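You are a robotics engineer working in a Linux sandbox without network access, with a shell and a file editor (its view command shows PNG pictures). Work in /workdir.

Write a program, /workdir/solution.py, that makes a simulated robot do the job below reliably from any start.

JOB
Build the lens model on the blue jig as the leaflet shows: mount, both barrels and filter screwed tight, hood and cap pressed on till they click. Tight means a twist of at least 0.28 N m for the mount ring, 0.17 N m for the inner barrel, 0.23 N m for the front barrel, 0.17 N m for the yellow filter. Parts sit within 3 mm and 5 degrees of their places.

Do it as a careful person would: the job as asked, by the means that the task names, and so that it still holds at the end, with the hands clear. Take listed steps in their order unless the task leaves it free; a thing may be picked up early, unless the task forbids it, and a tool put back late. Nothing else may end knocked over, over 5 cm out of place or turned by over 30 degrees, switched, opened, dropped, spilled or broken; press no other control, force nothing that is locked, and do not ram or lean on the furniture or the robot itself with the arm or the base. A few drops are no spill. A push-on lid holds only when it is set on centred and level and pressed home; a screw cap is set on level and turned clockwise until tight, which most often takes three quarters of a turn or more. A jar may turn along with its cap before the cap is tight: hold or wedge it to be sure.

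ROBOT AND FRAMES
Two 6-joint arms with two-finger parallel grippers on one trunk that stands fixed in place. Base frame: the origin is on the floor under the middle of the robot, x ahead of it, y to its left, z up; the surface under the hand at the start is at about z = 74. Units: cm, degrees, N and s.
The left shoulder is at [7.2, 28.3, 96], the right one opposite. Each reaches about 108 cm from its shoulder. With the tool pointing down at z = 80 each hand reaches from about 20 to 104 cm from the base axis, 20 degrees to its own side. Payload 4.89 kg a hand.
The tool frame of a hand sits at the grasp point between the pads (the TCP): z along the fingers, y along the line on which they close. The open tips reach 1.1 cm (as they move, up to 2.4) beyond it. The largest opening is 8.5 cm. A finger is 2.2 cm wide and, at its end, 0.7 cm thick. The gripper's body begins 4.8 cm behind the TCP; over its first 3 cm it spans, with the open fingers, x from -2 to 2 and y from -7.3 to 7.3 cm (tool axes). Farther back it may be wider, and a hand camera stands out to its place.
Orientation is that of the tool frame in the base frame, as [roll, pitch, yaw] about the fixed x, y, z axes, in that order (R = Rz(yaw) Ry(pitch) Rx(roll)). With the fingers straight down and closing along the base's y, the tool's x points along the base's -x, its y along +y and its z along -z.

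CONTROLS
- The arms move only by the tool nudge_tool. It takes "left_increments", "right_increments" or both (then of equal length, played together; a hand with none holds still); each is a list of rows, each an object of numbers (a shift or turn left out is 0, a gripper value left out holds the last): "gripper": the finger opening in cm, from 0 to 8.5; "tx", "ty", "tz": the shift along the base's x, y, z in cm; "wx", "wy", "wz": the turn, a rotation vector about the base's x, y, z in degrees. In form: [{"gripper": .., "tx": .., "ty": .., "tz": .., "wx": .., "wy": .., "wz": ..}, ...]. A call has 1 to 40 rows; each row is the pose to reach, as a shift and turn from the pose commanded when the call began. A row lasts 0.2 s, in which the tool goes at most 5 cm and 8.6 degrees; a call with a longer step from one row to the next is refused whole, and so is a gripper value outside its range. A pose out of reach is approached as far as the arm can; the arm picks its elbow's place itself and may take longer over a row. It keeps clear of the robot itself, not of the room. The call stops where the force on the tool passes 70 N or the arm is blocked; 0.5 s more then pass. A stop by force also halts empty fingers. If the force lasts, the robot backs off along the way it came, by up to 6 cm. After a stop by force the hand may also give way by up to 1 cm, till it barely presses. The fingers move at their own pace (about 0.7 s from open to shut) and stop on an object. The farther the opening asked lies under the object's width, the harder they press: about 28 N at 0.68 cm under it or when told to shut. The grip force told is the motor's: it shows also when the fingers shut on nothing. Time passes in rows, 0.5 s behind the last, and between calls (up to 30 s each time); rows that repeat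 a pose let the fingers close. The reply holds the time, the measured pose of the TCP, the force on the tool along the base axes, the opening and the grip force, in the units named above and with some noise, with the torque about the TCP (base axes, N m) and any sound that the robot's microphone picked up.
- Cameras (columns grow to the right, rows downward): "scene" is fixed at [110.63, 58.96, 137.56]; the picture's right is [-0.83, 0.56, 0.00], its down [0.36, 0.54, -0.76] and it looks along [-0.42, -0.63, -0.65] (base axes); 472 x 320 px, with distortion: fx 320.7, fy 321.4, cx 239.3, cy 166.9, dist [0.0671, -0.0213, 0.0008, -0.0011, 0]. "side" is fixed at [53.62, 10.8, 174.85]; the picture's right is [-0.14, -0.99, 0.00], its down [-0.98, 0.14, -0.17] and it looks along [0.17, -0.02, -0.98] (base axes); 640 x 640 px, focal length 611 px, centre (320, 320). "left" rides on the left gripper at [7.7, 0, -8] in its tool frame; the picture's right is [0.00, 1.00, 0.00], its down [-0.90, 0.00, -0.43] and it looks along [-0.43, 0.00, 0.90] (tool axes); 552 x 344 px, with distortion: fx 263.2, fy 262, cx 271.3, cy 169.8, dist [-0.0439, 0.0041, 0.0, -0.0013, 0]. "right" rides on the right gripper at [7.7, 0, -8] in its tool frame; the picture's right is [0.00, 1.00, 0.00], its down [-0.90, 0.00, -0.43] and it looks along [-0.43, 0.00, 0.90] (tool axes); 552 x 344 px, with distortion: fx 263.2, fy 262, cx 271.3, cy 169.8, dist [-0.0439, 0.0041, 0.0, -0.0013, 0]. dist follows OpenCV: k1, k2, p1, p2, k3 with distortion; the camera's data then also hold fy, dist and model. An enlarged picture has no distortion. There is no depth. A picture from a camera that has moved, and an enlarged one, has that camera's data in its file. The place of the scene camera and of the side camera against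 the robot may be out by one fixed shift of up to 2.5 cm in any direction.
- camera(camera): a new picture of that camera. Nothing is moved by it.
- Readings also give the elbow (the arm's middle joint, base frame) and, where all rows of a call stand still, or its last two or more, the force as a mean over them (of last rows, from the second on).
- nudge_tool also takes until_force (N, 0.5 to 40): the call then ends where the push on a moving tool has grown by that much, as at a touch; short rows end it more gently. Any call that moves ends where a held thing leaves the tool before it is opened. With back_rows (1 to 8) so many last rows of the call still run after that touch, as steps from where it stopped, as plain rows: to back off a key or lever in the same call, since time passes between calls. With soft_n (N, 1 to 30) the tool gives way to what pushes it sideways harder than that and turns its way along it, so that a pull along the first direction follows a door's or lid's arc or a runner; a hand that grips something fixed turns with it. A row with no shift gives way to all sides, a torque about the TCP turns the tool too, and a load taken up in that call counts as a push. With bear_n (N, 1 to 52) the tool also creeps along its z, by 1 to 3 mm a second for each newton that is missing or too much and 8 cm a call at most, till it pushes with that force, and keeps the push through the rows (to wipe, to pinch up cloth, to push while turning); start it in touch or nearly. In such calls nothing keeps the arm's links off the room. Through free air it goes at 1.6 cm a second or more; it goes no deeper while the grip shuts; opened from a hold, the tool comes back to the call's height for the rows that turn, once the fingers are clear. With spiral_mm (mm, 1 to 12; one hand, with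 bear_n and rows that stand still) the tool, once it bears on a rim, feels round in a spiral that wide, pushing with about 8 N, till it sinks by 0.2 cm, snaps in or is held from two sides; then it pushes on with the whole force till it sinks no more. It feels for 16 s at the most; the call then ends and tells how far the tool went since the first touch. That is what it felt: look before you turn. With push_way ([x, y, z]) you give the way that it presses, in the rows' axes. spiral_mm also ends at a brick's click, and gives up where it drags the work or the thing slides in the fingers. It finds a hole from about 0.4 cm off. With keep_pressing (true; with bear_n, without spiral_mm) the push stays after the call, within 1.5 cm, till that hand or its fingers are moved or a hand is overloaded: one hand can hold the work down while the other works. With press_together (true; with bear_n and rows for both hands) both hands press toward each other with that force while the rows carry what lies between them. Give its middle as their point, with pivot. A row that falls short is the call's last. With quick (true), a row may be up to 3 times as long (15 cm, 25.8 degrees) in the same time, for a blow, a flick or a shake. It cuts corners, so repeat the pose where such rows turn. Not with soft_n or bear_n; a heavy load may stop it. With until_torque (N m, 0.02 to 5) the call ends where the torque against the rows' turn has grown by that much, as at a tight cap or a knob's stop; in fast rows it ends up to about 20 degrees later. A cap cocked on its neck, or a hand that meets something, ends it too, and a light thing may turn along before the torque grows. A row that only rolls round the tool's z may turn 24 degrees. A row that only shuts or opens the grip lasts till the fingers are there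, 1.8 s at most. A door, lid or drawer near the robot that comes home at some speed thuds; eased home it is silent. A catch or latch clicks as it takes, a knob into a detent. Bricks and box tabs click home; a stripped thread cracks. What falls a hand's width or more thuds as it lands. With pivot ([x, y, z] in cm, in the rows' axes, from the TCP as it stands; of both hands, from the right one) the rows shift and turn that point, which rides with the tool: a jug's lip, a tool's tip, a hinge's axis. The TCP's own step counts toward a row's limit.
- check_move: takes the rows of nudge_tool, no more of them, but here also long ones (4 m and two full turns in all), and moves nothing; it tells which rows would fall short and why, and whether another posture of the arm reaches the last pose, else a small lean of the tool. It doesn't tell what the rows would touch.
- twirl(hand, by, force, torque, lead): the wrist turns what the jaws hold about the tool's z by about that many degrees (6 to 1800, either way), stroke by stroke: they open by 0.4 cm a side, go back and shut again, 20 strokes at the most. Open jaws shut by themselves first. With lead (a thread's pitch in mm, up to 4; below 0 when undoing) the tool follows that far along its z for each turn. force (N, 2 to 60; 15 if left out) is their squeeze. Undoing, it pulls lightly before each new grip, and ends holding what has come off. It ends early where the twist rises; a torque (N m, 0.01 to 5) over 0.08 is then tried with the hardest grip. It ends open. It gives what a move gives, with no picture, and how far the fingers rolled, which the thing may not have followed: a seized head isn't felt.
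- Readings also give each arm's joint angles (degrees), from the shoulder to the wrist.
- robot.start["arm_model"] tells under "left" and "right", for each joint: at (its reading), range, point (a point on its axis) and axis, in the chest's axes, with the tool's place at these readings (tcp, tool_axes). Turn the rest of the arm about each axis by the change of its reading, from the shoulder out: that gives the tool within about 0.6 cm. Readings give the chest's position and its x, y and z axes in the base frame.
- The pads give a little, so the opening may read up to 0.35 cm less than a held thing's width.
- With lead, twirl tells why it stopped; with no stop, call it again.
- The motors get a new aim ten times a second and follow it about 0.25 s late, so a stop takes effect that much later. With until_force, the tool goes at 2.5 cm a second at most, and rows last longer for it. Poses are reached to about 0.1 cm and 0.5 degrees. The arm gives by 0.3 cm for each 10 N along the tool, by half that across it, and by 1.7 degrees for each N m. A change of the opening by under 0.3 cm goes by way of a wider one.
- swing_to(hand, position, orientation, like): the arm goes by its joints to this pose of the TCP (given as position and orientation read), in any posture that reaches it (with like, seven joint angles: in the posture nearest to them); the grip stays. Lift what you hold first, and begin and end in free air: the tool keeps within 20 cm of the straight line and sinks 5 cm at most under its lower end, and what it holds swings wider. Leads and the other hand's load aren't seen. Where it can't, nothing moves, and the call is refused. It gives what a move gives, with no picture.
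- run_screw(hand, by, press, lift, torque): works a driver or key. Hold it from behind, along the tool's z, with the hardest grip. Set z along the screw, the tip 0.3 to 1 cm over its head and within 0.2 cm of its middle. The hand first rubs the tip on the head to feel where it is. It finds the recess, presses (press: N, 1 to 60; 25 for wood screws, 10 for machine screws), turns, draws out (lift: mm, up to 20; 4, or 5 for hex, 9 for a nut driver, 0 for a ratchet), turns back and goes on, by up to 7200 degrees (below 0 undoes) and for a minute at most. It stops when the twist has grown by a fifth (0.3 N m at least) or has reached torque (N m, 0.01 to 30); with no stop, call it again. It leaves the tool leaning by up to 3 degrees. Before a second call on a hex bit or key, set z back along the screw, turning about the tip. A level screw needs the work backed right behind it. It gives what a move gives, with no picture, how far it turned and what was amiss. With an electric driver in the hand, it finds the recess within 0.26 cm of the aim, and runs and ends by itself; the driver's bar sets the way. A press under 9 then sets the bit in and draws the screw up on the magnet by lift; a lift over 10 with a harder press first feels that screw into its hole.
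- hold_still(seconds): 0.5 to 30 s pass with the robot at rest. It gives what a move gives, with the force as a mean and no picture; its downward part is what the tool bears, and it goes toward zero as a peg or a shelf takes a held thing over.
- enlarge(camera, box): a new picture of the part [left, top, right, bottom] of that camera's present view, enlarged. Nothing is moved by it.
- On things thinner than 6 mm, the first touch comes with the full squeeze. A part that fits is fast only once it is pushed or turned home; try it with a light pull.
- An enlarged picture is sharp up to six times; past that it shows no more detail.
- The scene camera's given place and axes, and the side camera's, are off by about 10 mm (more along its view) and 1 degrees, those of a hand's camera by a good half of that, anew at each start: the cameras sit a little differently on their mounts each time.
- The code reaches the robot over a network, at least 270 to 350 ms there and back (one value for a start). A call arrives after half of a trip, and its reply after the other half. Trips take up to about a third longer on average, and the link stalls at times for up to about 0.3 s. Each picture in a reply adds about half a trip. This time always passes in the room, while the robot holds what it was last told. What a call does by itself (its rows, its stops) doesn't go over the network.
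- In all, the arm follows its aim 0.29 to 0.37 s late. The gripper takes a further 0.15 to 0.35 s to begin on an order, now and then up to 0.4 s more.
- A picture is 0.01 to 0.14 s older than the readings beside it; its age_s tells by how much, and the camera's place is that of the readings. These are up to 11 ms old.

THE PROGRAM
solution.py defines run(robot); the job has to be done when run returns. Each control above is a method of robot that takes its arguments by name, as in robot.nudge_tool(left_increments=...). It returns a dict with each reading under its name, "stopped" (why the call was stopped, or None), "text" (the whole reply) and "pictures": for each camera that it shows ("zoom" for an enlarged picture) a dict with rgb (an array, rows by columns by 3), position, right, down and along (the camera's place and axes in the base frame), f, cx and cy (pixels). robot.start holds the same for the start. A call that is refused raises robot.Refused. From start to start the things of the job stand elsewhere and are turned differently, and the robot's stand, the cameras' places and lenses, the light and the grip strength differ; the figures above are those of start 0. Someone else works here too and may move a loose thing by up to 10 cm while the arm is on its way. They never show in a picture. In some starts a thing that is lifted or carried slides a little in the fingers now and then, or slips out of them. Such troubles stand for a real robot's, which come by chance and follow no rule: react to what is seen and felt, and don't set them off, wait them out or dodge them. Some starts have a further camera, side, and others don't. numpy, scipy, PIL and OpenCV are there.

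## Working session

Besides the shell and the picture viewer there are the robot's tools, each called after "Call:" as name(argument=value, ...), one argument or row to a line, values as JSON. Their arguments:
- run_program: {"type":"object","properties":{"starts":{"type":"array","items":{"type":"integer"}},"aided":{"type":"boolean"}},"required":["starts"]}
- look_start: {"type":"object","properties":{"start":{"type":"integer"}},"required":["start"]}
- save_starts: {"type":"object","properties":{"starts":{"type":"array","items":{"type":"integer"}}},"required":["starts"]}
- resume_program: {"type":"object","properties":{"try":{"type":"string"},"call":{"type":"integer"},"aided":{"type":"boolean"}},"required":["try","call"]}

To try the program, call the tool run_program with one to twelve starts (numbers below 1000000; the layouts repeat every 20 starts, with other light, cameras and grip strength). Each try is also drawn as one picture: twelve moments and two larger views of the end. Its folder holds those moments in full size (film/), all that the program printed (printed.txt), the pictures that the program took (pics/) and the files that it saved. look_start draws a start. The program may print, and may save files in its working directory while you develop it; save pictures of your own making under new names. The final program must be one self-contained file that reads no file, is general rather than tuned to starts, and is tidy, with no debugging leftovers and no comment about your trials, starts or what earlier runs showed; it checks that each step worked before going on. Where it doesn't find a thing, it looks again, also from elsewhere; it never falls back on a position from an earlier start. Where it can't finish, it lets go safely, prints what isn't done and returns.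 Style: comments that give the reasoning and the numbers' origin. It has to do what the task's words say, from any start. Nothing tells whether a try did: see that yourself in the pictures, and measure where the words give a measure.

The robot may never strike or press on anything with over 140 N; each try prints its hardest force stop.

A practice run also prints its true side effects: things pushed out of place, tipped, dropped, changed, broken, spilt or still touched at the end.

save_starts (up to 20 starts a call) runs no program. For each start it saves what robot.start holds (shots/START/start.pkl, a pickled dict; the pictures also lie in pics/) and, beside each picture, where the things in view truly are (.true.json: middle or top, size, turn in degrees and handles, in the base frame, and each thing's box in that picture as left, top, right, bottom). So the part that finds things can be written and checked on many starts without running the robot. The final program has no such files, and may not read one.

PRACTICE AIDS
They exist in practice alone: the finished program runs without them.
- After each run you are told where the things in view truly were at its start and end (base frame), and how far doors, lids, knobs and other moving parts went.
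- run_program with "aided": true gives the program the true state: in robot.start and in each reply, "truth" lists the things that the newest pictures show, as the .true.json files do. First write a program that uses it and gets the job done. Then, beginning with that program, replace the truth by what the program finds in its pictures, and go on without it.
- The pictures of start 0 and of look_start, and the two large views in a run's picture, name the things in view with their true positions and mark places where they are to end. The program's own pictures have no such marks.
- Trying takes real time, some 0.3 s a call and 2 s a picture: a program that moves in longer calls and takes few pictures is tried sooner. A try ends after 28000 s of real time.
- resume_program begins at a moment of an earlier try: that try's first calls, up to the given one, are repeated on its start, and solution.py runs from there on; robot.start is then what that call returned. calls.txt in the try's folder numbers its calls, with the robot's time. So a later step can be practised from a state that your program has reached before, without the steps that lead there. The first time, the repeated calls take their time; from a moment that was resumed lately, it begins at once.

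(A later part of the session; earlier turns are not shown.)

```bash
cd /workdir; for s in 15 17 11; do echo "## $s"; grep -E "=====|POSE|strays|!!|Error|Refused|GiveUp|thud|left the" runs/016_start$s/log.txt | cut -c1-8,16-210 | sed 's/array//g; s/  */ /g'; done
```

```text
## 15
[ 96.8 ===== mount ring knock to 60
[ 145.2 POSE mount ring 4 spot [61.86 5.42 73.99] score 0.41 [61.92 5.54 75. ] tilt 1 ('true', [61.9, 5.6, 74.9], [74.0, 75.9], 0)
[ 181.4 ===== recover mount ring call 62
[ 204.5 strays [([59.7, 2.9]), ([117.9, -16.3]), ([117.9, -25.9])]
[ 246.7 POSE mount ring 4 spot [59.7 2.72 73.99] score 0.41 [59.82 2.91 74.99] tilt 1 ('true', [59.8, 3.0, 74.9], [74.0, 75.9], 0)
[ 246.7 ===== mount ring knock to 170
[ 276.2 POSE mount ring 4 spot [59.82 2.9 73.99] score 0.40 [59.84 2.9 75.02] tilt 1 ('true', [59.8, 3.0, 74.9], [74.0, 75.9], 0)
[ 333.9 POSE mount ring 4 spot [60.03 1.98 73.99] score 0.41 [57.99 -1.98 74.98] tilt 0 ('true', [57.9, -1.9, 74.9], [74.0, 75.9], 0)
[ 391.0 POSE mount ring 4 spot [58.54 -2.52 73.99] score 0.25 [59.23 -6.89 75.16] tilt 7 ('true', [59.2, -7.1, 74.9], [74.0, 75.9], 0)
[ 445.1 POSE mount ring 4 spot [60.01 -2.59 73.99] score 0.36 [59.78 -3.13 76.75] tilt 90 ('true', [59.8, -3.1, 76.7], [73.5, 79.9], 90)
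[ 445.1 ===== recover mount ring call 150
[ 479.2 strays [([117.9, -16.3]), ([117.9, -25.6]), ([117.9, 34.4])]
[ 504.2 POSE mount ring 2 spot [117.9 -25.6 73.99] score 0.27 [115.48 -25.43 75.61] tilt 24 ('true', [59.8, -3.1, 76.7], [73.5, 79.9], 90)
 raisp(f'the {part.name} has fallen out of reach')
<run_patUp: the mount ring has fallen out of reach
[ 504.2 ===== iris unit knock to 60
[ 529.5 POSE iris unit 4 spot [70.86 30.8 73.99] score 0.44 [71.04 30.85 74.83] tilt 1 ('true', [71.0, 31.0, 74.8], [74.0, 75.6], 0)
[ 561.5 ===== recover iris unit call 187
[ 586.0 strays [([73.2, 25.7]), ([60. , -3.4]), ([117.9, -15.1])]
[ 625.7 POSE iris unit 4 spot [73.56 25.76 73.99] score 0.41 [73.67 25.81 74.82] tilt 1 ('true', [73.6, 25.9, 74.8], [74.0, 75.6], 0)
[ 625.7 ===== iris unit knock to 170
[ 651.7 POSE iris unit 4 spot [73.67 25.8 73.99] score 0.40 [73.67 25.82 74.8 ] tilt 1 ('true', [73.6, 25.9, 74.8], [74.0, 75.6], 0)
[ 705.0 POSE iris unit 4 spot [63. 12.51 73.99] score 0.43 [63.54 9.01 74.84] tilt 1 ('true', [63.5, 9.1, 74.8], [74.0, 75.6], 0)
[ 757.8 POSE iris unit 4 spot [61.54 3.45 73.99] score 0.41 [59.94 0.03 74.82] tilt 1 ('true', [59.9, 0.1, 74.8], [74.0, 75.6], 0)
[ 809.3 POSE iris unit 4 spot [60.03 -0.97 73.99] score 0.31 [62.95 -3.91 74.67] tilt 7 ('true', [59.8, -1.3, 75.7], [73.7, 77.6], 90)
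[ 809.3 ===== recover iris unit call 275
[ 843.9 strays [([59.4, -1.3]), ([116.1, 32.6]), ([117.9, -15.1])]
[ 876.8 POSE iris unit 4 spot [59.7 -1.42 73.99] score 0.34 [59.75 -1.44 75.73] tilt 93 ('true', [59.8, -1.3, 75.7], [73.7, 77.6], 90)
[ 891.3 !! search something is under the fingers at the iris unit
## 17
[ 100.6 ===== inner barrel knock to 60
[ 151.6 POSE inner barrel 4 spot [89.04 12.8 74. ] score 0.43 [89.2 12.83 76.15] tilt 0 ('true', [89.3, 12.9, 76.2], [74.0, 78.4], 0)
[ 185.3 ===== recover inner barrel call 63
[ 208.9 strays [([80.4, 16.1]), ([ 34.8, -44.8]), ([ 34.8, -17.2])]
[ 246.0 POSE inner barrel 4 spot [ 35.4 -10.24 74. ] score 0.12 [ 34.46 -10.21 76.01] tilt 103 ('true', [80.5, 16.5, 76.0], [73.2, 78.8], 90)
[ 276.3 POSE inner barrel 4 spot [80.4 16.1 74. ] score 0.36 [80.4 16.43 76.05] tilt 90 ('true', [80.5, 16.5, 76.0], [73.2, 78.8], 90)
[ 333.3 strays [([81., 17.]), ([ 34.2, -44.5]), ([ 34.8, -17.5])]
[ 375.8 POSE inner barrel 4 spot [80.76 16.94 74. ] score 0.39 [80.96 17.02 76.14] tilt 0 ('true', [81.0, 17.1, 76.2], [74.0, 78.4], 0)
[ 375.8 ===== inner barrel knock to 170
[ 402.9 POSE inner barrel 4 spot [80.97 17.03 74. ] score 0.40 [80.96 17.02 76.15] tilt 0 ('true', [81.0, 17.1, 76.2], [74.0, 78.4], 0)
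[ 455.5 POSE inner barrel 4 spot [84.03 15.51 74. ] score 0.35 [83.5 14.88 76.05] tilt 91 ('true', [83.6, 14.9, 76.0], [73.6, 78.4], 90)
[ 507.2 POSE inner barrel 4 spot [83.98 15.5 74. ] score 0.38 [83.89 15.41 76.25] tilt 180 ('true', [84.0, 15.4, 76.2], [74.0, 78.4], 180)
[ 507.2 ===== recover inner barrel call 173
[ 536.0 strays [([84. , 15.2]), ([ 34.8, -44.8]), ([ 34.8, -18.1])]
[ 573.8 POSE inner barrel 4 spot [83.64 15.32 74. ] score 0.39 [83.89 15.41 76.24] tilt 180 ('true', [84.0, 15.4, 76.2], [74.0, 78.4], 180)
[ 630.5 strays [([81.9, 16.4]), ([ 34.5, -44.5]), ([ 34.5, -17.5])]
[ 664.9 POSE inner barrel 4 spot [ 35.4 -10.06 74. ] score 0.13 [34.85 -9.73 75.94] tilt 94 ('true', [81.9, 16.6, 76.0], [73.2, 78.8], 90)
[ 694.3 POSE inner barrel 4 spot [81.9 16.4 74. ] score 0.37 [81.83 16.58 76.02] tilt 91 ('true', [81.9, 16.6, 76.0], [73.2, 78.8], 90)
[ 750.4 strays [([81. , 16.7]), ([ 34.2, -44.5]), ([ 34.8, -18.1])]
[ 786.2 POSE inner barrel 4 spot [80.76 16.94 74. ] score 0.41 [80.87 16.93 76.16] tilt 0 ('true', [80.9, 17.0, 76.2], [74.0, 78.4], 0)
[ 786.2 ===== front barrel knock to 60
[ 812.0 POSE front barrel 4 spot [71.22 -8.62 74. ] score 0.45 [71.41 -8.59 75.77] tilt 1 ('true', [71.5, -8.6, 75.7], [74.0, 77.5], 0)
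[ 846.1 ===== recover front barrel call 287
[ 873.5 strays [([ 34.5, -44.2]), ([72.3, -9.1]), ([ 34.5, -10.3])]
[ 907.9 POSE front barrel 4 spot [ 34.5 -44.2 74. ] score 0.12 [ 33.05 -44.44 76.4 ] tilt 55 ('true', [72.3, -8.9, 76.5], [73.0, 80.0], 90)
[ 933.0 POSE front barrel 4 spot [72.3 -9.1 74. ] score 0.35 [72.29 -8.94 76.6 ] tilt 91 ('true', [72.3, -8.9, 76.5], [73.0, 80.0], 90)
[ 994.1 strays [([ 34.5, -43.9]), ([72.6, -9.1]), ([ 34.5, -10. ])]
[1029.0 POSE front barrel 4 spot [71.58 -8.44 74. ] score 0.45 [71.84 -8.31 75.75] tilt 1 ('true', [71.9, -8.4, 75.7], [74.0, 77.5], 0)
[1029.0 ===== front barrel knock to 170
[1055.7 POSE front barrel 4 spot [71.85 -8.29 74. ] score 0.46 [71.83 -8.32 75.73] tilt 1 ('true', [71.9, -8.4, 75.7], [74.0, 77.5], 0)
[1071.6 ===== recover front barrel call 364
[1099.1 strays [([ 34.2, -44.2]), ([34.2, 20.6]), ([ 34.5, -10. ])]
[1134.7 POSE front barrel 4 spot [ 72.12 -14.56 74. ] score 0.47 [ 72.34 -14.56 75.75] tilt 0 ('true', [72.4, -14.6, 75.7], [74.0, 77.5], 0)
## 11
[ 98.4 ===== focus ring knock to 60
[ 142.4 POSE focus ring 4 spot [71.4 25.22 73.99] score 0.36 [71.48 25.38 74.85] tilt 1 ('true', [71.5, 25.4, 74.9], [74.0, 75.8], 0)
[ 174.6 ===== recover focus ring call 63
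[ 198.1 strays [([ 38.7, -44.5]), ([74.4, 24.2]), ([35.1, -7.3])]
[ 237.2 POSE focus ring 4 spot [ 38.7 -44.5 73.99] score 0.13 [ 40.01 -42.07 76.81] tilt 71 ('true', [74.3, 23.9, 76.8], [72.9, 80.6], 90)
[ 264.8 POSE focus ring 4 spot [74.4 24.2 73.99] score 0.30 [74.32 23.92 76.91] tilt 90 ('true', [74.3, 23.9, 76.8], [72.9, 80.6], 90)
 raised(got["refused"])
Refused:steps farther than a row can; nothing moved
 raised(got["refused"])
Refused:steps farther than a row can; nothing moved
ValueErrrands could not be broadcast together with shapes (6,) (3,) 
```

```bash
cd /workdir; for s in 16 18 13; do echo "## $s"; grep -E "=====|POSE|!!|Error|Refused|GiveUp|thud|left the" runs/016_start$s/log.txt | cut -c16-210 | sed 's/array//g; s/  */ /g; s/spot \[[^]]*\]//'; done
```

```text
## 16
===== small lens cell knock to 60
POSE small lens cell 4  score 0.46 [ 66.41 -28.07 75. ] tilt 0 ('true', [66.4, -28.1, 75.1], [74.0, 76.1], 0)
===== recover small lens cell call 62
POSE small lens cell 4  score 0.35 [ 61.68 -20.55 75.68] tilt 89 ('true', [61.7, -20.6, 75.6], [73.8, 77.3], 90)
POSE small lens cell 4  score 0.45 [ 61.53 -18.79 74.99] tilt 0 ('true', [61.5, -18.8, 75.1], [74.0, 76.1], 0)
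===== small lens cell knock to 170
POSE small lens cell 4  score 0.45 [ 61.53 -18.8 74.98] tilt 0 ('true', [61.5, -18.8, 75.1], [74.0, 76.1], 0)
POSE small lens cell 4  score 0.32 [ 59.45 -13.49 75.7 ] tilt 90 ('true', [59.4, -13.5, 75.6], [73.5, 77.7], 90)
POSE small lens cell 4  score 0.50 [ 59.99 -13.01 75.06] tilt 179 ('true', [60.0, -13.0, 75.0], [74.0, 76.1], 180)
===== recover small lens cell call 161
POSE small lens cell 4  score 0.49 [ 59.99 -13.03 75.07] tilt 179 ('true', [60.0, -13.0, 75.0], [74.0, 76.1], 180)
POSE small lens cell 4  score 0.34 [ 63.06 -14.18 75.59] tilt 77 ('true', [63.0, -14.3, 75.6], [73.3, 77.9], 78)
POSE small lens cell 4  score 0.44 [ 61.49 -14.59 74.98] tilt 0 ('true', [61.5, -14.6, 75.1], [74.0, 76.1], 0)
===== large lens cell knock to 60
POSE large lens cell 4  score 0.49 [70.07 30.32 74.8 ] tilt 1 ('true', [70.1, 30.3, 74.8], [74.0, 75.6], 0)
===== recover large lens cell call 268
POSE large lens cell 4  score 0.37 [70.55 28.65 75.99] tilt 90 ('true', [70.6, 28.6, 75.9], [73.7, 78.1], 90)
POSE large lens cell 4  score 0.48 [70.23 27.5 74.8 ] tilt 1 ('true', [70.3, 27.5, 74.8], [74.0, 75.6], 0)
===== large lens cell knock to 170
POSE large lens cell 4  score 0.48 [70.23 27.51 74.8 ] tilt 1 ('true', [70.3, 27.5, 74.8], [74.0, 75.6], 0)
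POSE large lens cell 4  score 0.38 [70.91 25.94 75.99] tilt 90 ('true', [70.9, 25.9, 75.9], [73.4, 78.4], 90)
POSE large lens cell 4  score 0.54 [70.42 24.38 74.83] tilt 179 
===== recover large lens cell call 371
POSE large lens cell 4  score 0.53 [70.43 24.4 74.83] tilt 180 
POSE large lens cell 4  score 0.38 [70.62 22.65 76.02] tilt 90 ('true', [70.7, 22.6, 75.9], [73.7, 78.1], 90)
POSE large lens cell 4  score 0.50 [72.03 21.19 74.81] tilt 0 ('true', [72.1, 21.1, 74.8], [74.0, 75.6], 0)
## 18
===== scale ring knock to 60
POSE scale ring 4  score 0.47 [73.24 12.65 74.51] tilt 0 ('true', [73.3, 12.6, 74.5], [74.0, 75.0], 0)
===== recover scale ring call 62
POSE scale ring 4  score 0.44 [73.09 14.52 74.51] tilt 1 ('true', [73.1, 14.5, 74.5], [74.0, 75.0], 180)
===== scale ring knock to 170
POSE scale ring 4  score 0.46 [73.08 14.52 74.51] tilt 0 ('true', [73.1, 14.5, 74.5], [74.0, 75.0], 180)
POSE scale ring 4  score 0.46 [74.08 16.79 74.51] tilt 0 ('true', [74.1, 16.8, 74.5], [74.0, 75.0], 0)
===== recover scale ring call 112
POSE scale ring 4  score 0.47 [74.08 16.79 74.53] tilt 0 ('true', [74.1, 16.8, 74.5], [74.0, 75.0], 0)
===== yellow filter knock to 60
POSE yellow filter 4  score 0.44 [ 91.37 -29.86 74.56] tilt 0 ('true', [91.4, -29.9, 74.6], [74.0, 75.2], 0)
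===== recover yellow filter call 153
POSE yellow filter 4  score 0.49 [ 87.86 -22.14 74.59] tilt 180 ('true', [87.9, -22.2, 74.6], [74.0, 75.2], 180)
POSE yellow filter 4  score 0.45 [ 88.48 -21.06 74.55] tilt 0 ('true', [88.5, -21.1, 74.6], [74.0, 75.2], 0)
===== yellow filter knock to 170
POSE yellow filter 4  score 0.44 [ 88.48 -21.05 74.55] tilt 0 ('true', [88.5, -21.1, 74.6], [74.0, 75.2], 0)
POSE yellow filter 4  score 0.46 [ 87.91 -20.51 74.59] tilt 180 ('true', [87.9, -20.6, 74.6], [74.0, 75.2], 180)
===== recover yellow filter call 235
POSE yellow filter 4  score 0.50 [ 87.9 -20.51 74.6 ] tilt 180 ('true', [87.9, -20.6, 74.6], [74.0, 75.2], 180)
POSE yellow filter 4  score 0.43 [ 87.42 -20.68 74.54] tilt 0 ('true', [87.5, -20.7, 74.6], [74.0, 75.2], 0)
## 13
===== aperture ring knock to 60
POSE aperture ring 4  score 0.44 [ 85.37 -32.71 74.46] tilt 0 ('true', [85.3, -32.8, 74.5], [74.0, 75.0], 0)
===== recover aperture ring call 63
POSE aperture ring 4  score 0.43 [ 84.45 -28.07 74.47] tilt 0 ('true', [84.4, -28.1, 74.5], [74.0, 75.0], 180)
===== aperture ring knock to 170
POSE aperture ring 4  score 0.42 [ 84.45 -28.08 74.47] tilt 1 ('true', [84.4, -28.1, 74.5], [74.0, 75.0], 180)
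POSE aperture ring 4  score 0.43 [ 83.36 -25.84 74.46] tilt 1 ('true', [83.3, -25.9, 74.5], [74.0, 75.0], 0)
===== recover aperture ring call 113
POSE aperture ring 4  score 0.45 [ 83.35 -25.85 74.46] tilt 0 ('true', [83.3, -25.9, 74.5], [74.0, 75.0], 0)
===== hood cap knock to 60
POSE hood cap 4  score 0.36 [ 92.35 -14.63 74.56] tilt 0 ('true', [92.3, -14.7, 74.7], [74.0, 75.3], 0)
===== recover hood cap call 155
POSE hood cap 4  score 0.38 [ 77.11 -16.46 74.67] tilt 180 ('true', [77.1, -16.5, 74.6], [74.0, 75.3], 180)
POSE hood cap 4  score 0.35 [ 75.32 -16.45 74.57] tilt 0 ('true', [75.3, -16.5, 74.7], [74.0, 75.3], 0)
===== hood cap knock to 170
POSE hood cap 4  score 0.34 [ 75.32 -16.44 74.57] tilt 1 ('true', [75.3, -16.5, 74.7], [74.0, 75.3], 0)
POSE hood cap 4  score 0.38 [ 74.74 -14.91 74.69] tilt 179 ('true', [74.7, -14.9, 74.6], [74.0, 75.3], 180)
===== recover hood cap call 237
POSE hood cap 4  score 0.40 [ 74.73 -14.89 74.69] tilt 180 ('true', [74.7, -14.9, 74.6], [74.0, 75.3], 180)
POSE hood cap 4  score 0.36 [ 70.27 -13.87 74.58] tilt 0 ('true', [70.2, -13.9, 74.7], [74.0, 75.3], 0)
```

```bash
cd /workdir && cat build.sh && wc -l src/*.py && cat src/a_head.py src/b_vision.py
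```

```text
#!/bin/bash
cd /workdir
cat src/a_head.py src/b_vision.py src/c_hand.py src/d_bench.py src/e_job.py > work/core.py
if [ "$1" = final ]; then cp work/core.py solution.py; else cat work/core.py src/z_dev.py > solution.py; fi
python3 -m py_compile solution.py
  149 src/a_head.py
  292 src/b_vision.py
  127 src/c_hand.py
  106 src/d_bench.py
  513 src/e_job.py
   92 src/z_dev.py
 1279 total
"""Builds the lens model on the blue jig. Units are cm, degrees and N, places are in the base frame."""
from contextlib import suppress
from dataclasses import dataclass
from itertools import product

import cv2
import numpy as np
from scipy.ndimage import gaussian_filter1d, maximum_filter
from scipy.optimize import least_squares, linear_sum_assignment
from scipy.spatial.transform import Rotation

TABLE = 74.0  # as told; it is felt anew once the jig is found
UP = np.array([0.0, 0.0, 1.0])
DOWN = np.diag([-1.0, 1.0, -1.0])  # the tool's axes with the fingers straight down, closing along y
LEANS = (-60, 40)  # with the fingers at the table, the gripper's back and the camera clear it by 1 cm up to these leans

# Colours as (log green, log red/green, log blue/green) against the table's colour in the same camera,
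# which takes out exposure and colour cast. The values are medians over the parts' top faces.
COLOURS = dict(table=(-0.1, 0, 0), black=(-1.25, -0.08, 0.2), silver=(-0.1, -0.1, 0.2), white=(0.35, -0.1, 0.19),
               red=(-0.9, 0.8, 0.1), orange=(-0.38, 0.54, -0.55), yellow=(-0.05, 0.1, -1.15),
               green=(-0.35, -0.48, -0.05), brass=(-0.35, 0.12, -0.45), glass=(-1.25, -0.36, 0.3),
               blue=(-0.4, -0.6, 0.65))


class Setback(Exception):
    """A step did not work out; it may be tried again."""


class GiveUp(Exception):
    """The job cannot be finished."""


@dataclass(eq=False)
class Part:
    name: str
    radius: float
    height: float
    rims: tuple          # (radius, height) of the circular edges that show from above, the outer one first
    under: tuple         # the same for those that show from below
    faces: tuple         # (colour, inner radius, outer radius) of the top
    tips: float = 0.0    # height of the fingertips above its foot while it is held
    seat: float = 0.0    # height of its foot above the top of the jig's ring in the finished model
    travel: float = 0.0  # how far it sinks from being set on to being tight or clicked
    twist: float = 0.0   # N m that the job asks for, if it is screwed
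    angle: float = 0.0   # and the turn that it takes: its travel over the lead, or a quarter for the mount's bayonet
    clicks: bool = False

    def rest_height(self, axis):
        """How high its middle lies over what it rests on, when its axis points thus."""
        return self.height / 2 * abs(axis[..., 2]) + self.radius * np.hypot(axis[..., 0], axis[..., 1])


LEAFLET_WIDTH, LEAFLET_DEPTH, LEAFLET_HEIGHT = 42.0, 19.3, 26.5
LEAFLET_SLOPE = 0.58  # it leans back by 30 degrees
LEAD = 0.75  # mm a turn: the barrels sink by 2.3 mm in three turns
JIG = Part('jig', 5.0, 1.9, ((2.59, 1.9), (2.03, 1.9)), (), (('blue', 3.0, 4.4), ('white', 2.1, 2.5)))
PARTS = (
    Part('mount ring', 2.7, 1.9, ((2.68, 1.4), (1.43, 1.9), (1.07, 1.35)), ((2.69, 0.5), (1.9, 0), (1.11, 0)),
         (('silver', 1.7, 2.6),), tips=0.6, seat=-0.5, twist=0.28, angle=90),
    Part('small lens cell', 1.6, 2.1, ((1.58, 2.1), (1.27, 2.1)), ((1.59, 0.75), (1.4, 0.05), (1.14, 0.03)),
         (('glass', 0, 1.2), ('brass', 1.3, 1.55)), tips=1.15, seat=0.6),
    Part('inner barrel', 2.0, 4.4, ((1.98, 4.4), (1.47, 4.4)), ((1.98, 0), (1.72, 0)),
         (('black', 1.0, 1.95),), tips=2.6, seat=1.0, travel=0.25, twist=0.17, angle=1070),
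    Part('scale ring', 2.6, 1.0, ((2.59, 1.0), (2.03, 1.0)), ((2.59, 0), (2.03, 0)),
         (('white', 2.1, 2.55), ('table', 0, 1.4)), tips=0.2, seat=1.0),
    Part('focus ring', 2.75, 1.8, ((2.77, 1.8), (2.06, 1.8)), ((2.77, 0), (2.06, 0)),
         (('black', 2.1, 2.7),), tips=0.4, seat=2.0),
    Part('aperture ring', 2.65, 1.0, ((2.63, 1.0), (2.03, 1.0)), ((2.63, 0), (2.03, 0)),
         (('red', 2.1, 2.6),), tips=0.2, seat=3.8),
    Part('iris unit', 1.7, 1.6, ((1.7, 1.6), (1.17, 1.6)), ((1.7, 0.6), (1.42, 0)),
         (('green', 1.2, 1.65),), tips=0.75, seat=4.8),
    Part('large lens cell', 1.9, 1.6, ((1.88, 1.6), (1.6, 1.6)), ((1.88, 0.4), (1.19, 0.03), (0.95, 0)),
         (('glass', 0, 1.5), ('brass', 1.63, 1.85)), tips=0.65, seat=6.0),
    Part('front barrel', 2.5, 3.5, ((2.48, 3.5), (2.26, 3.5), (1.64, 3.1)), ((2.49, 0), (2.06, 0.05)),
         (('silver', 1.75, 2.45),), tips=1.8, seat=4.8, travel=0.25, twist=0.23, angle=1150),
    Part('yellow filter', 2.5, 1.2, ((2.49, 1.2), (1.91, 1.15)), ((2.49, 0.3), (2.0, 0), (1.91, 0.48)),
         (('yellow', 0, 1.8), ('black', 2.0, 2.45)), tips=0.5, seat=8.0, travel=0.2, twist=0.17, angle=700),
    Part('lens hood', 2.85, 2.8, ((2.84, 2.8), (2.56, 2.8)), ((2.83, 0), (2.6, 0.05), (2.22, 0.5)),
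         (('black', 2.55, 2.8),), tips=1.2, seat=8.7, travel=0.2, clicks=True),
    Part('hood cap', 2.85, 1.3, ((2.83, 1.3),), ((2.83, 0.4), (2.5, 0)),
         (('orange', 0, 2.7),), tips=0.6, seat=11.1, travel=0.15, clicks=True),
)


def turn(vector):
    return Rotation.from_rotvec(vector, degrees=True).as_matrix()


def turn_of(matrix):
    return Rotation.from_matrix(matrix).as_rotvec(degrees=True)


def heading(degrees):
    angle = np.radians(degrees)
    return np.stack([np.cos(angle), np.sin(angle), 0 * angle], -1)


def unit(vectors):
    return vectors / np.linalg.norm(vectors, axis=-1, keepdims=True)


def at(point, z):
    return np.array([point[0], point[1], z], float)


def apart(a, b):
    """The distance as seen from above."""
    return np.linalg.norm(np.subtract(a, b)[..., :2], axis=-1)


def wrap(degrees):
    return (degrees + 180) % 360 - 180


def pose_at(position, yaw=0.0, lean=0.0, towards=0.0):
    """A pose is x, y, z, the tool's tilts about x and y, and its yaw, so that poses can be blended linearly."""
    return np.r_[position, lean * heading(towards - 90)[:2], yaw]


def axes_of(pose):
    return turn(pose[..., 3:] * [1, 1, 0]) @ turn(pose[..., 3:] * UP) @ DOWN


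def shifted(pose, shift):
    return pose + np.r_[shift, 0, 0, 0]


def with_z(pose, z):
    return shifted(pose, (z - pose[2]) * UP)


def leg(start, end, pace):
    """Poses from start to end, at most pace cm and 8 degrees (a row allows 8.6) apart."""
    count = int(np.ceil(max(np.linalg.norm((end - start)[:3]) / pace, np.linalg.norm((end - start)[3:]) / 8, 0.1)))
    return start + np.arange(1, count + 1)[:, None] / count * (end - start)


def tip_length(opening):
    """How far the fingertips stand beyond the TCP: they swing on 5.75 cm links, from 1.1 (open) to 2.4 (shut)."""
    return np.sqrt(5.75 ** 2 - (opening / 2 - 0.55) ** 2) - 3.33


def hand_shape(opening):
    """Balls (x, y, z, radius in the tool's frame) that cover the fingers, body, camera and wrist."""
    tip, side = tip_length(opening), opening / 2
    finger = [(-0.6, side + 0.35, tip - 0.6, 0.65), (0.6, side + 0.35, tip - 0.6, 0.65), (0, side + 0.4, tip - 1.9, 1.2),
              (0, side + 0.7, tip - 3.6, 1.7), (0, side / 2 + 3.0, -4.0, 2.2), (0, side / 4 + 4.0, -6.5, 2.3)]
    body = [(0, 0, -6.8, 2.6), (0, 0, -10, 4.2), (-4.5, 0, -10, 2.4), (8.3, 0, -9, 2.3), (0, 0, -15, 4.5), (0, 0, -23, 7.0)]
    return np.array(finger + [(x, -y, z, r) for x, y, z, r in finger] + body)


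class View:
    """A picture of a hand camera, with the pose that the hand's calibration gives it."""

    def __init__(self, picture, hand):
        self.picture, self.hand = picture, hand
        self.size = np.array(picture['rgb'].shape[1::-1])
        self.focal = np.array([picture['f'], picture.get('fy', picture['f'])])
        self.centre = np.array([picture['cx'], picture['cy']])
        self.told_axes = Rotation.from_matrix(np.transpose([picture[k] for k in ('right', 'down', 'along')])).as_matrix()
        self.clear = np.ones(self.size[::-1], np.float32)

    @property
    def origin(self):
        return self.picture['position'] + self.told_axes @ self.hand.mount_error[:3]

    @property
    def axes(self):
        return self.told_axes @ turn(self.hand.mount_error[3:])

    def project(self, points):
        local = (points - self.origin) @ self.axes
        flat = local[..., :2] / np.maximum(local[..., 2:], 0.01)
        if 'dist' in self.picture:
            # The radial terms only: the tangential ones stay under half a pixel.
            k1, k2 = self.picture['dist'][:2]
            square = np.minimum((flat ** 2).sum(-1, keepdims=True), 3.0)
            flat = flat * (1 + k1 * square + k2 * square ** 2)
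        return flat * self.focal + self.centre

    def sample(self, points):
        """The colours (log, against the table's) at a grid of points, and where the view on them is clear."""
        pixels = self.project(points).astype(np.float32)
        rgb = cv2.remap(self.picture['rgb'].astype(np.float32), pixels, None, cv2.INTER_LINEAR, borderMode=cv2.BORDER_REPLICATE)
        return np.log((rgb + 8) / (self.hand.table_colour + 8)), cv2.remap(self.clear, pixels, None, cv2.INTER_NEAREST)

    def hide(self, corners):
        """Sets aside the part of the picture that a convex thing with these corners covers."""
        corners = corners[(corners - self.origin) @ self.axes[:, 2] > 1]
        if len(corners) > 2:
            cv2.fillConvexPoly(self.clear, cv2.convexHull(self.project(corners).astype(np.int32)), 0)

    def hide_ball(self, centre, radius):
        sight = (centre - self.origin) / np.linalg.norm(centre - self.origin)
        across = np.linalg.svd(sight[None])[2][1:]
        self.hide(centre + radius * heading(np.arange(0, 360, 30))[:, :2] @ across)


def likeness(colours, name):
    """0 to 1. Shading changes brightness much and hue little; glare and blur wash out strong hues the most."""
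    light, red, blue = COLOURS[name]
    spread = 0.06 + 0.3 * np.hypot(red, blue)
    green = colours[..., 1]
    return np.exp(-0.5 * (((green - light) / 0.5) ** 2 + ((colours[..., 0] - green - red) / spread) ** 2
                          + ((colours[..., 2] - green - blue) / spread) ** 2))


def grid_over(low, high, z, step):
    xs, ys = np.arange(low[0], high[0], step), np.arange(low[1], high[1], step)
    return np.stack(np.meshgrid(xs, ys, [z], indexing='ij'), -1)[:, :, 0]


def mean_over(image, weights):
    return cv2.filter2D(image.astype(np.float32), -1, (weights / weights.sum()).astype(np.float32))


def match(views, part, grid):
    """For each point of the grid, how well (0 to 1) the pictures show the part standing on it.

    Each picture is rectified onto the level of each rim. There the rim is a circle of known radius,
    and the score joins how much of that circle has edges along it with how well the top's colours agree.
    """
    step = grid[1, 0, 0] - grid[0, 0, 0]
    offsets = step * np.arange(-int(part.radius / step) - 2, int(part.radius / step) + 3)
    x, y = np.meshgrid(offsets, offsets, indexing='ij')
    distance, angle = np.hypot(x, y), np.arctan2(y, x)
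    total, weights = 0.0, 0.02
    for view in views:
        edges = colour = 0.0
        for radius, height in part.rims[::-1]:
            colours, clear = view.sample(grid + height * UP)
            along_x, along_y = (cv2.Sobel(colours, -1, *order, scale=1 / 8) for order in ((0, 1), (1, 0)))
            # Edge directions with doubled angles, so that light-to-dark and dark-to-light count alike.
            # A slope of 0.06 a step is well above the wood's grain and counts half.
            scale = clear / ((along_x ** 2 + along_y ** 2).sum(-1) + 0.06 ** 2)
            ring = np.exp(-0.5 * ((distance - radius) / (0.6 * step)) ** 2)
            for field, phase in (((along_x ** 2 - along_y ** 2), np.cos(2 * angle)), (2 * along_x * along_y, np.sin(2 * angle))):
                edges += cv2.filter2D(scale * field.sum(-1), -1, (ring * phase / ring.sum()).astype(np.float32))
        for name, inner, outer in part.faces:
            colour += mean_over(likeness(colours, name) * clear, (distance >= inner) & (distance <= outer))
        # Steep, unobstructed views count the most.
        steep = (view.origin[2] - grid[..., 2]) / np.linalg.norm(view.origin - grid, axis=-1)
        weight = mean_over(clear, distance <= part.radius) ** 4 * steep ** 4
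        total += weight * np.sqrt(np.maximum(edges / len(part.rims), 0) * (0.1 + 0.9 * colour / len(part.faces)))
        weights += weight
    return total / weights


def best_match(view, part, near, span):
    """The score and the foot of the best match within span of a point."""
    reach = span + part.radius
    grid = grid_over(near - reach, near + reach, near[2], 0.08)
    score = np.where(apart(grid, near) <= span, match([view], part, grid), 0)
    best = np.unravel_index(score.argmax(), score.shape)
    return score[best], grid[best]


def rim_edges(view, part, foot, axes, band):
    """The sharpest edge within band of each rim, spoke by spoke: rays in the camera's axes, and the rims they belong to."""
    spokes = heading(np.arange(0, 360, 4)) @ axes.T
    offsets = np.arange(-band, band, 0.01)
    rays, rims = [], []
    for radius, height in part.rims:
        points = foot + height * axes[:, 2] + (radius + offsets)[:, None] * spokes[:, None]
        colours, clear = view.sample(points)
        slope = np.linalg.norm(gaussian_filter1d(np.exp(colours / 2), 2.5, axis=1, order=1), axis=2)
        best = slope.argmax(1)
        sharp = clear.all(1) & (slope.max(1) > 0.006) & (best > 3) & (best < len(offsets) - 4)
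        rays.append((points[sharp, best[sharp]] - view.origin) @ view.axes)
        rims.append(np.tile([radius, height], (sharp.sum(), 1)))
    return np.concatenate(rays), np.concatenate(rims)


def rim_misfit(view, edges, foot, axes):
    """By how many cm each edge lies outside its rim, if the part stands thus."""
    rays, rims = edges
    rays, origin = rays @ view.axes.T @ axes, (view.origin - foot) @ axes
    points = origin + rays * ((rims[:, 1] - origin[2]) / rays[:, 2])[:, None]
    return np.hypot(points[:, 0], points[:, 1]) - rims[:, 0]


def fit_rims(view, part, foot, axes=np.eye(3), free=(0, 1)):
    """Refines a part's pose in those of its own x, y, z and tilts about x and y that are free.

    Gives the foot, the axes and the share of the rims' length that has an edge within 0.4 mm.
    """
    def pose(numbers):
        change = np.zeros(6)
        change[list(free)] = numbers
        return foot + axes @ change[:3], axes @ turn(10 * change[3:])

    numbers = np.zeros(len(free))
    for band in (0.2, 0.14, 0.12):
        edges = rim_edges(view, part, *pose(numbers), band)
        numbers = least_squares(lambda n: np.r_[rim_misfit(view, edges, *pose(n)), 0.02 * n], numbers,
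                                loss='cauchy', f_scale=0.025).x
    support = (abs(rim_misfit(view, edges, *pose(numbers))) < 0.04).sum() / (90 * len(part.rims))
    return *pose(numbers), support


def edge_field(view, blur):
    """The picture's thin edges as vectors of doubled angle, spread over blur pixels so that an edge reads 1, and its mask."""
    image = cv2.GaussianBlur(np.log(view.picture['rgb'].astype(np.float32) + 8), (0, 0), 1.2)
    across, down = (cv2.Sobel(image, -1, *order, scale=1 / 8) for order in ((1, 0), (0, 1)))
    thin = cv2.Canny(np.int16(1000 * across), np.int16(1000 * down), 12, 25, L2gradient=True) > 0
    field = unit(np.dstack([(across ** 2 - down ** 2).sum(-1), (2 * across * down).sum(-1)]) + 1e-9)
    return np.dstack([cv2.GaussianBlur(field * thin[..., None], (0, 0), blur) * blur * np.sqrt(2 * np.pi), view.clear])


def outline_score(views, fields, part, middles, axes):
    """For many poses at once, the share of the part's visible rims and flanks that has edges along it."""
    middles, axes = middles[:, None], axes[:, None]
    cos, sin = heading(np.arange(9, 360, 18)).T[:2, :, None]
    found = count = 0.0
    for view, field in zip(views, fields):
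        across = unit(np.cross(axes, view.origin - middles))
        near = np.cross(across, axes)
        lines = []
        for side, rims in ((1, part.rims), (-1, part.under)):
            for radius, height in rims:
                centres = middles + (height - part.height / 2) * axes
                facing = side * ((view.origin - centres) * axes).sum(-1) > 0
                shows = facing | ((radius == rims[0][0]) & (cos[:, 0] > 0))
                lines.append((centres + radius * (cos * near + sin * across), cos * across - sin * near, shows))
        flank = np.linspace(part.under[0][1], part.rims[0][1], 5)[1:-1, None] - part.height / 2
        lines += [(middles + flank * axes + side * part.radius * across, axes, True) for side in (-1, 1)]
        for points, directions, shows in lines:
            pixels = view.project(points)
            x, y = np.moveaxis(unit(view.project(points + 0.02 * directions) - pixels), -1, 0)
            edges = cv2.remap(field, pixels.astype(np.float32), None, cv2.INTER_LINEAR)
            shows = shows * edges[..., 2]
            found += (shows * np.clip(edges[..., 0] * (y * y - x * x) - edges[..., 1] * 2 * x * y, 0, 1)).sum(1)
            count += shows.sum(1)
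    # Two rims' worth of missing points a view are counted in, so that of two fitting poses the one that explains more wins.
    return found / (count + 2 * len(cos) * len(views))


def find_pose(views, part, spot, rise):
    """The score, middle and axis of a part that lies in any way within 3 cm of a spot and up to rise above it.

    Random poses are thinned out and scattered afresh ever more finely, while the edges are blurred ever less.
    """
    rng = np.random.default_rng(0)
    count = 24000
    tilts = np.radians(rng.choice([0, 90, 180], count, p=[0.1, 0.8, 0.1]) + rng.choice([0, 25], count) * rng.normal(size=count))
    axes = np.sin(tilts)[:, None] * heading(rng.uniform(0, 360, count)) + np.cos(tilts)[:, None] * UP
    middles = spot + rng.uniform(-3, 3, (count, 3)) * [1, 1, 0]
    middles[:, 2] += part.rest_height(axes) + np.maximum(rng.uniform(-rise, rise, count), 0)
    scale = views[0].focal[0] / np.linalg.norm(views[0].origin - spot)
    for blur, keep in ((0.3, 150), (0.22, 80), (0.15, 40), (0.1, 20), (0.07, 10), (0.05, 5), (0.04, 5), (0.04, 5)):
        # A plain ring looks the same either way up; the 0.01 takes it for upright then.
        scores = outline_score(views, [edge_field(view, blur * scale) for view in views], part, middles, axes) + 0.01 * axes[:, 2]
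        # Nothing sinks into its support, but a stepped part lies lower on a slant than a cylinder does.
        scores *= middles[:, 2] - part.rest_height(axes) > spot[2] - 0.25 - abs(axes[:, 2]) * np.hypot(*axes.T[:2])
        best = np.argsort(-scores)[:keep]
        result = scores[best[0]], middles[best[0]], axes[best[0]]
        parents = rng.choice(best, 3000)
        spread = blur * rng.uniform(0, 1, (3000, 1))
        # One in three is tried end for end, with the widest section kept in place.
        flips = rng.choice([1, 1, -1], (3000, 1))
        body = part.rims[0][1] + part.under[0][1] - part.height
        middles = middles[parents] + (flips < 0) * body * axes[parents] + spread * rng.normal(size=(3000, 3))
        axes = flips * unit(axes[parents] + spread / part.radius * rng.normal(size=(3000, 3)))
    return result


def fit_camera(hand, views, foot):
    """Solves for the error of the camera's mounting and for the jig's axis from several views of the jig's ring."""
    hand.mount_error = np.zeros(6)
    edges = []
    for view in views:
        # The camera may be out by 2 cm along its view, which changes the ring's size by more than its width.
        seen = best_match(view, JIG, foot, 3.5)[1]
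        ray = (view.origin - seen - JIG.height * UP) / (view.origin - seen - JIG.height * UP)[2]
        guesses = [best_match(view, JIG, seen + rise * ray, 0.7) for rise in np.arange(-2.0, 2.1, 0.4)]
        seen = max(guesses, key=lambda guess: guess[0])[1]
        edges.append(rim_edges(view, JIG, fit_rims(view, JIG, seen, free=(0, 1, 2))[0], np.eye(3), 0.14))

    def misfit(numbers):
        hand.mount_error = numbers[:6]
        # The last term is a faint pull toward no error, for what the views leave open.
        return np.concatenate([rim_misfit(view, found, at(numbers[6:], foot[2]), np.eye(3))
                               for view, found in zip(views, edges)] + [0.01 * numbers[:6]])

    numbers = np.r_[np.zeros(6), foot[:2]]
    for scale in (0.2, 0.025, 0.025):
        numbers = least_squares(misfit, numbers, loss='cauchy', f_scale=scale).x
        support = (abs(misfit(numbers)[:-6]) < 0.04).sum() / (90 * len(JIG.rims) * len(views))
        edges = [rim_edges(view, JIG, at(numbers[6:], foot[2]), np.eye(3), 0.14) for view in views]
    return at(numbers[6:], foot[2]), support


def find_jig(views, grid):
    """The middle of the largest patch of the jig's blue, and the share of a plate that it fills."""
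    blue = weights = 0.01
    for view in views:
        colours, clear = view.sample(grid + UP)
        blue += clear * likeness(colours, 'blue')
        weights += clear
    offsets = (grid[1, 0, 0] - grid[0, 0, 0]) * np.arange(-20, 21)
    score = mean_over((blue - 0.01) / weights, np.hypot(*np.meshgrid(offsets, offsets)) < JIG.radius + 0.6)
    best = np.unravel_index(score.argmax(), score.shape)
    return grid[best], score[best]


def find_strays(views, part, grid):
    """Up to three spots where something of the part's size, whatever its shape, lies on the bare table or the jig's plate."""
    odd, weights = 0.0, 0.3
    for view in views:
        colours, clear = view.sample(grid + 1.5 * UP)
        odd += clear * (1 - np.maximum(likeness(colours, 'table'), likeness(colours, 'blue')))
        weights += clear
    offsets = (grid[1, 0, 0] - grid[0, 0, 0]) * np.arange(-20, 21)
    beyond = np.hypot(*np.meshgrid(offsets, offsets)) - part.radius
    score = mean_over(odd / weights, beyond < 0) - mean_over(odd / weights, abs(beyond - 2.2) < 0.8)
    peaks = (score == maximum_filter(score, 21)) & (score > 0.15)
    return list(grid[peaks][np.argsort(-score[peaks])[:3]])


def find_leaflet(views, grid):
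    """The middle of the leaflet's foot edge, the heading in which it leans back, and the score.

    Seen on the table's level, it is a straight strip of grey paper with wood before it and at both ends.
    """
    paper = weights = 0.0
    for view in views:
        colours, clear = view.sample(grid)
        paper += clear * np.clip((colours[..., 2] - colours[..., 0]) / 0.25, 0, 1) * (colours[..., 1] > -0.9)
        weights += clear
    paper = (paper + 0.01 * 0.5) / (weights + 0.01)
    offsets = (grid[1, 0, 0] - grid[0, 0, 0]) * np.arange(-85, 86)
    points = np.stack(np.meshgrid(offsets, offsets, indexing='ij'), -1)
    found = []
    for back in np.arange(-40, 41, 1.5):
        depth, side = points @ heading(back)[:2], abs(points @ heading(back + 90)[:2]) - LEAFLET_WIDTH / 2
        score = (mean_over(paper, (abs(depth - 0.75) < 0.75) & (side < 0))
                 - mean_over(paper, (abs(depth + 0.75) < 0.75) & (side < 0)) / 2
                 - mean_over(paper, (abs(depth - 0.5) < 1) & (abs(side - 1.5) < 1.5)) / 2)
        best = np.unravel_index(score.argmax(), score.shape)
        found.append((grid[best], back, score[best]))
    return max(found, key=lambda candidate: candidate[2])
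```

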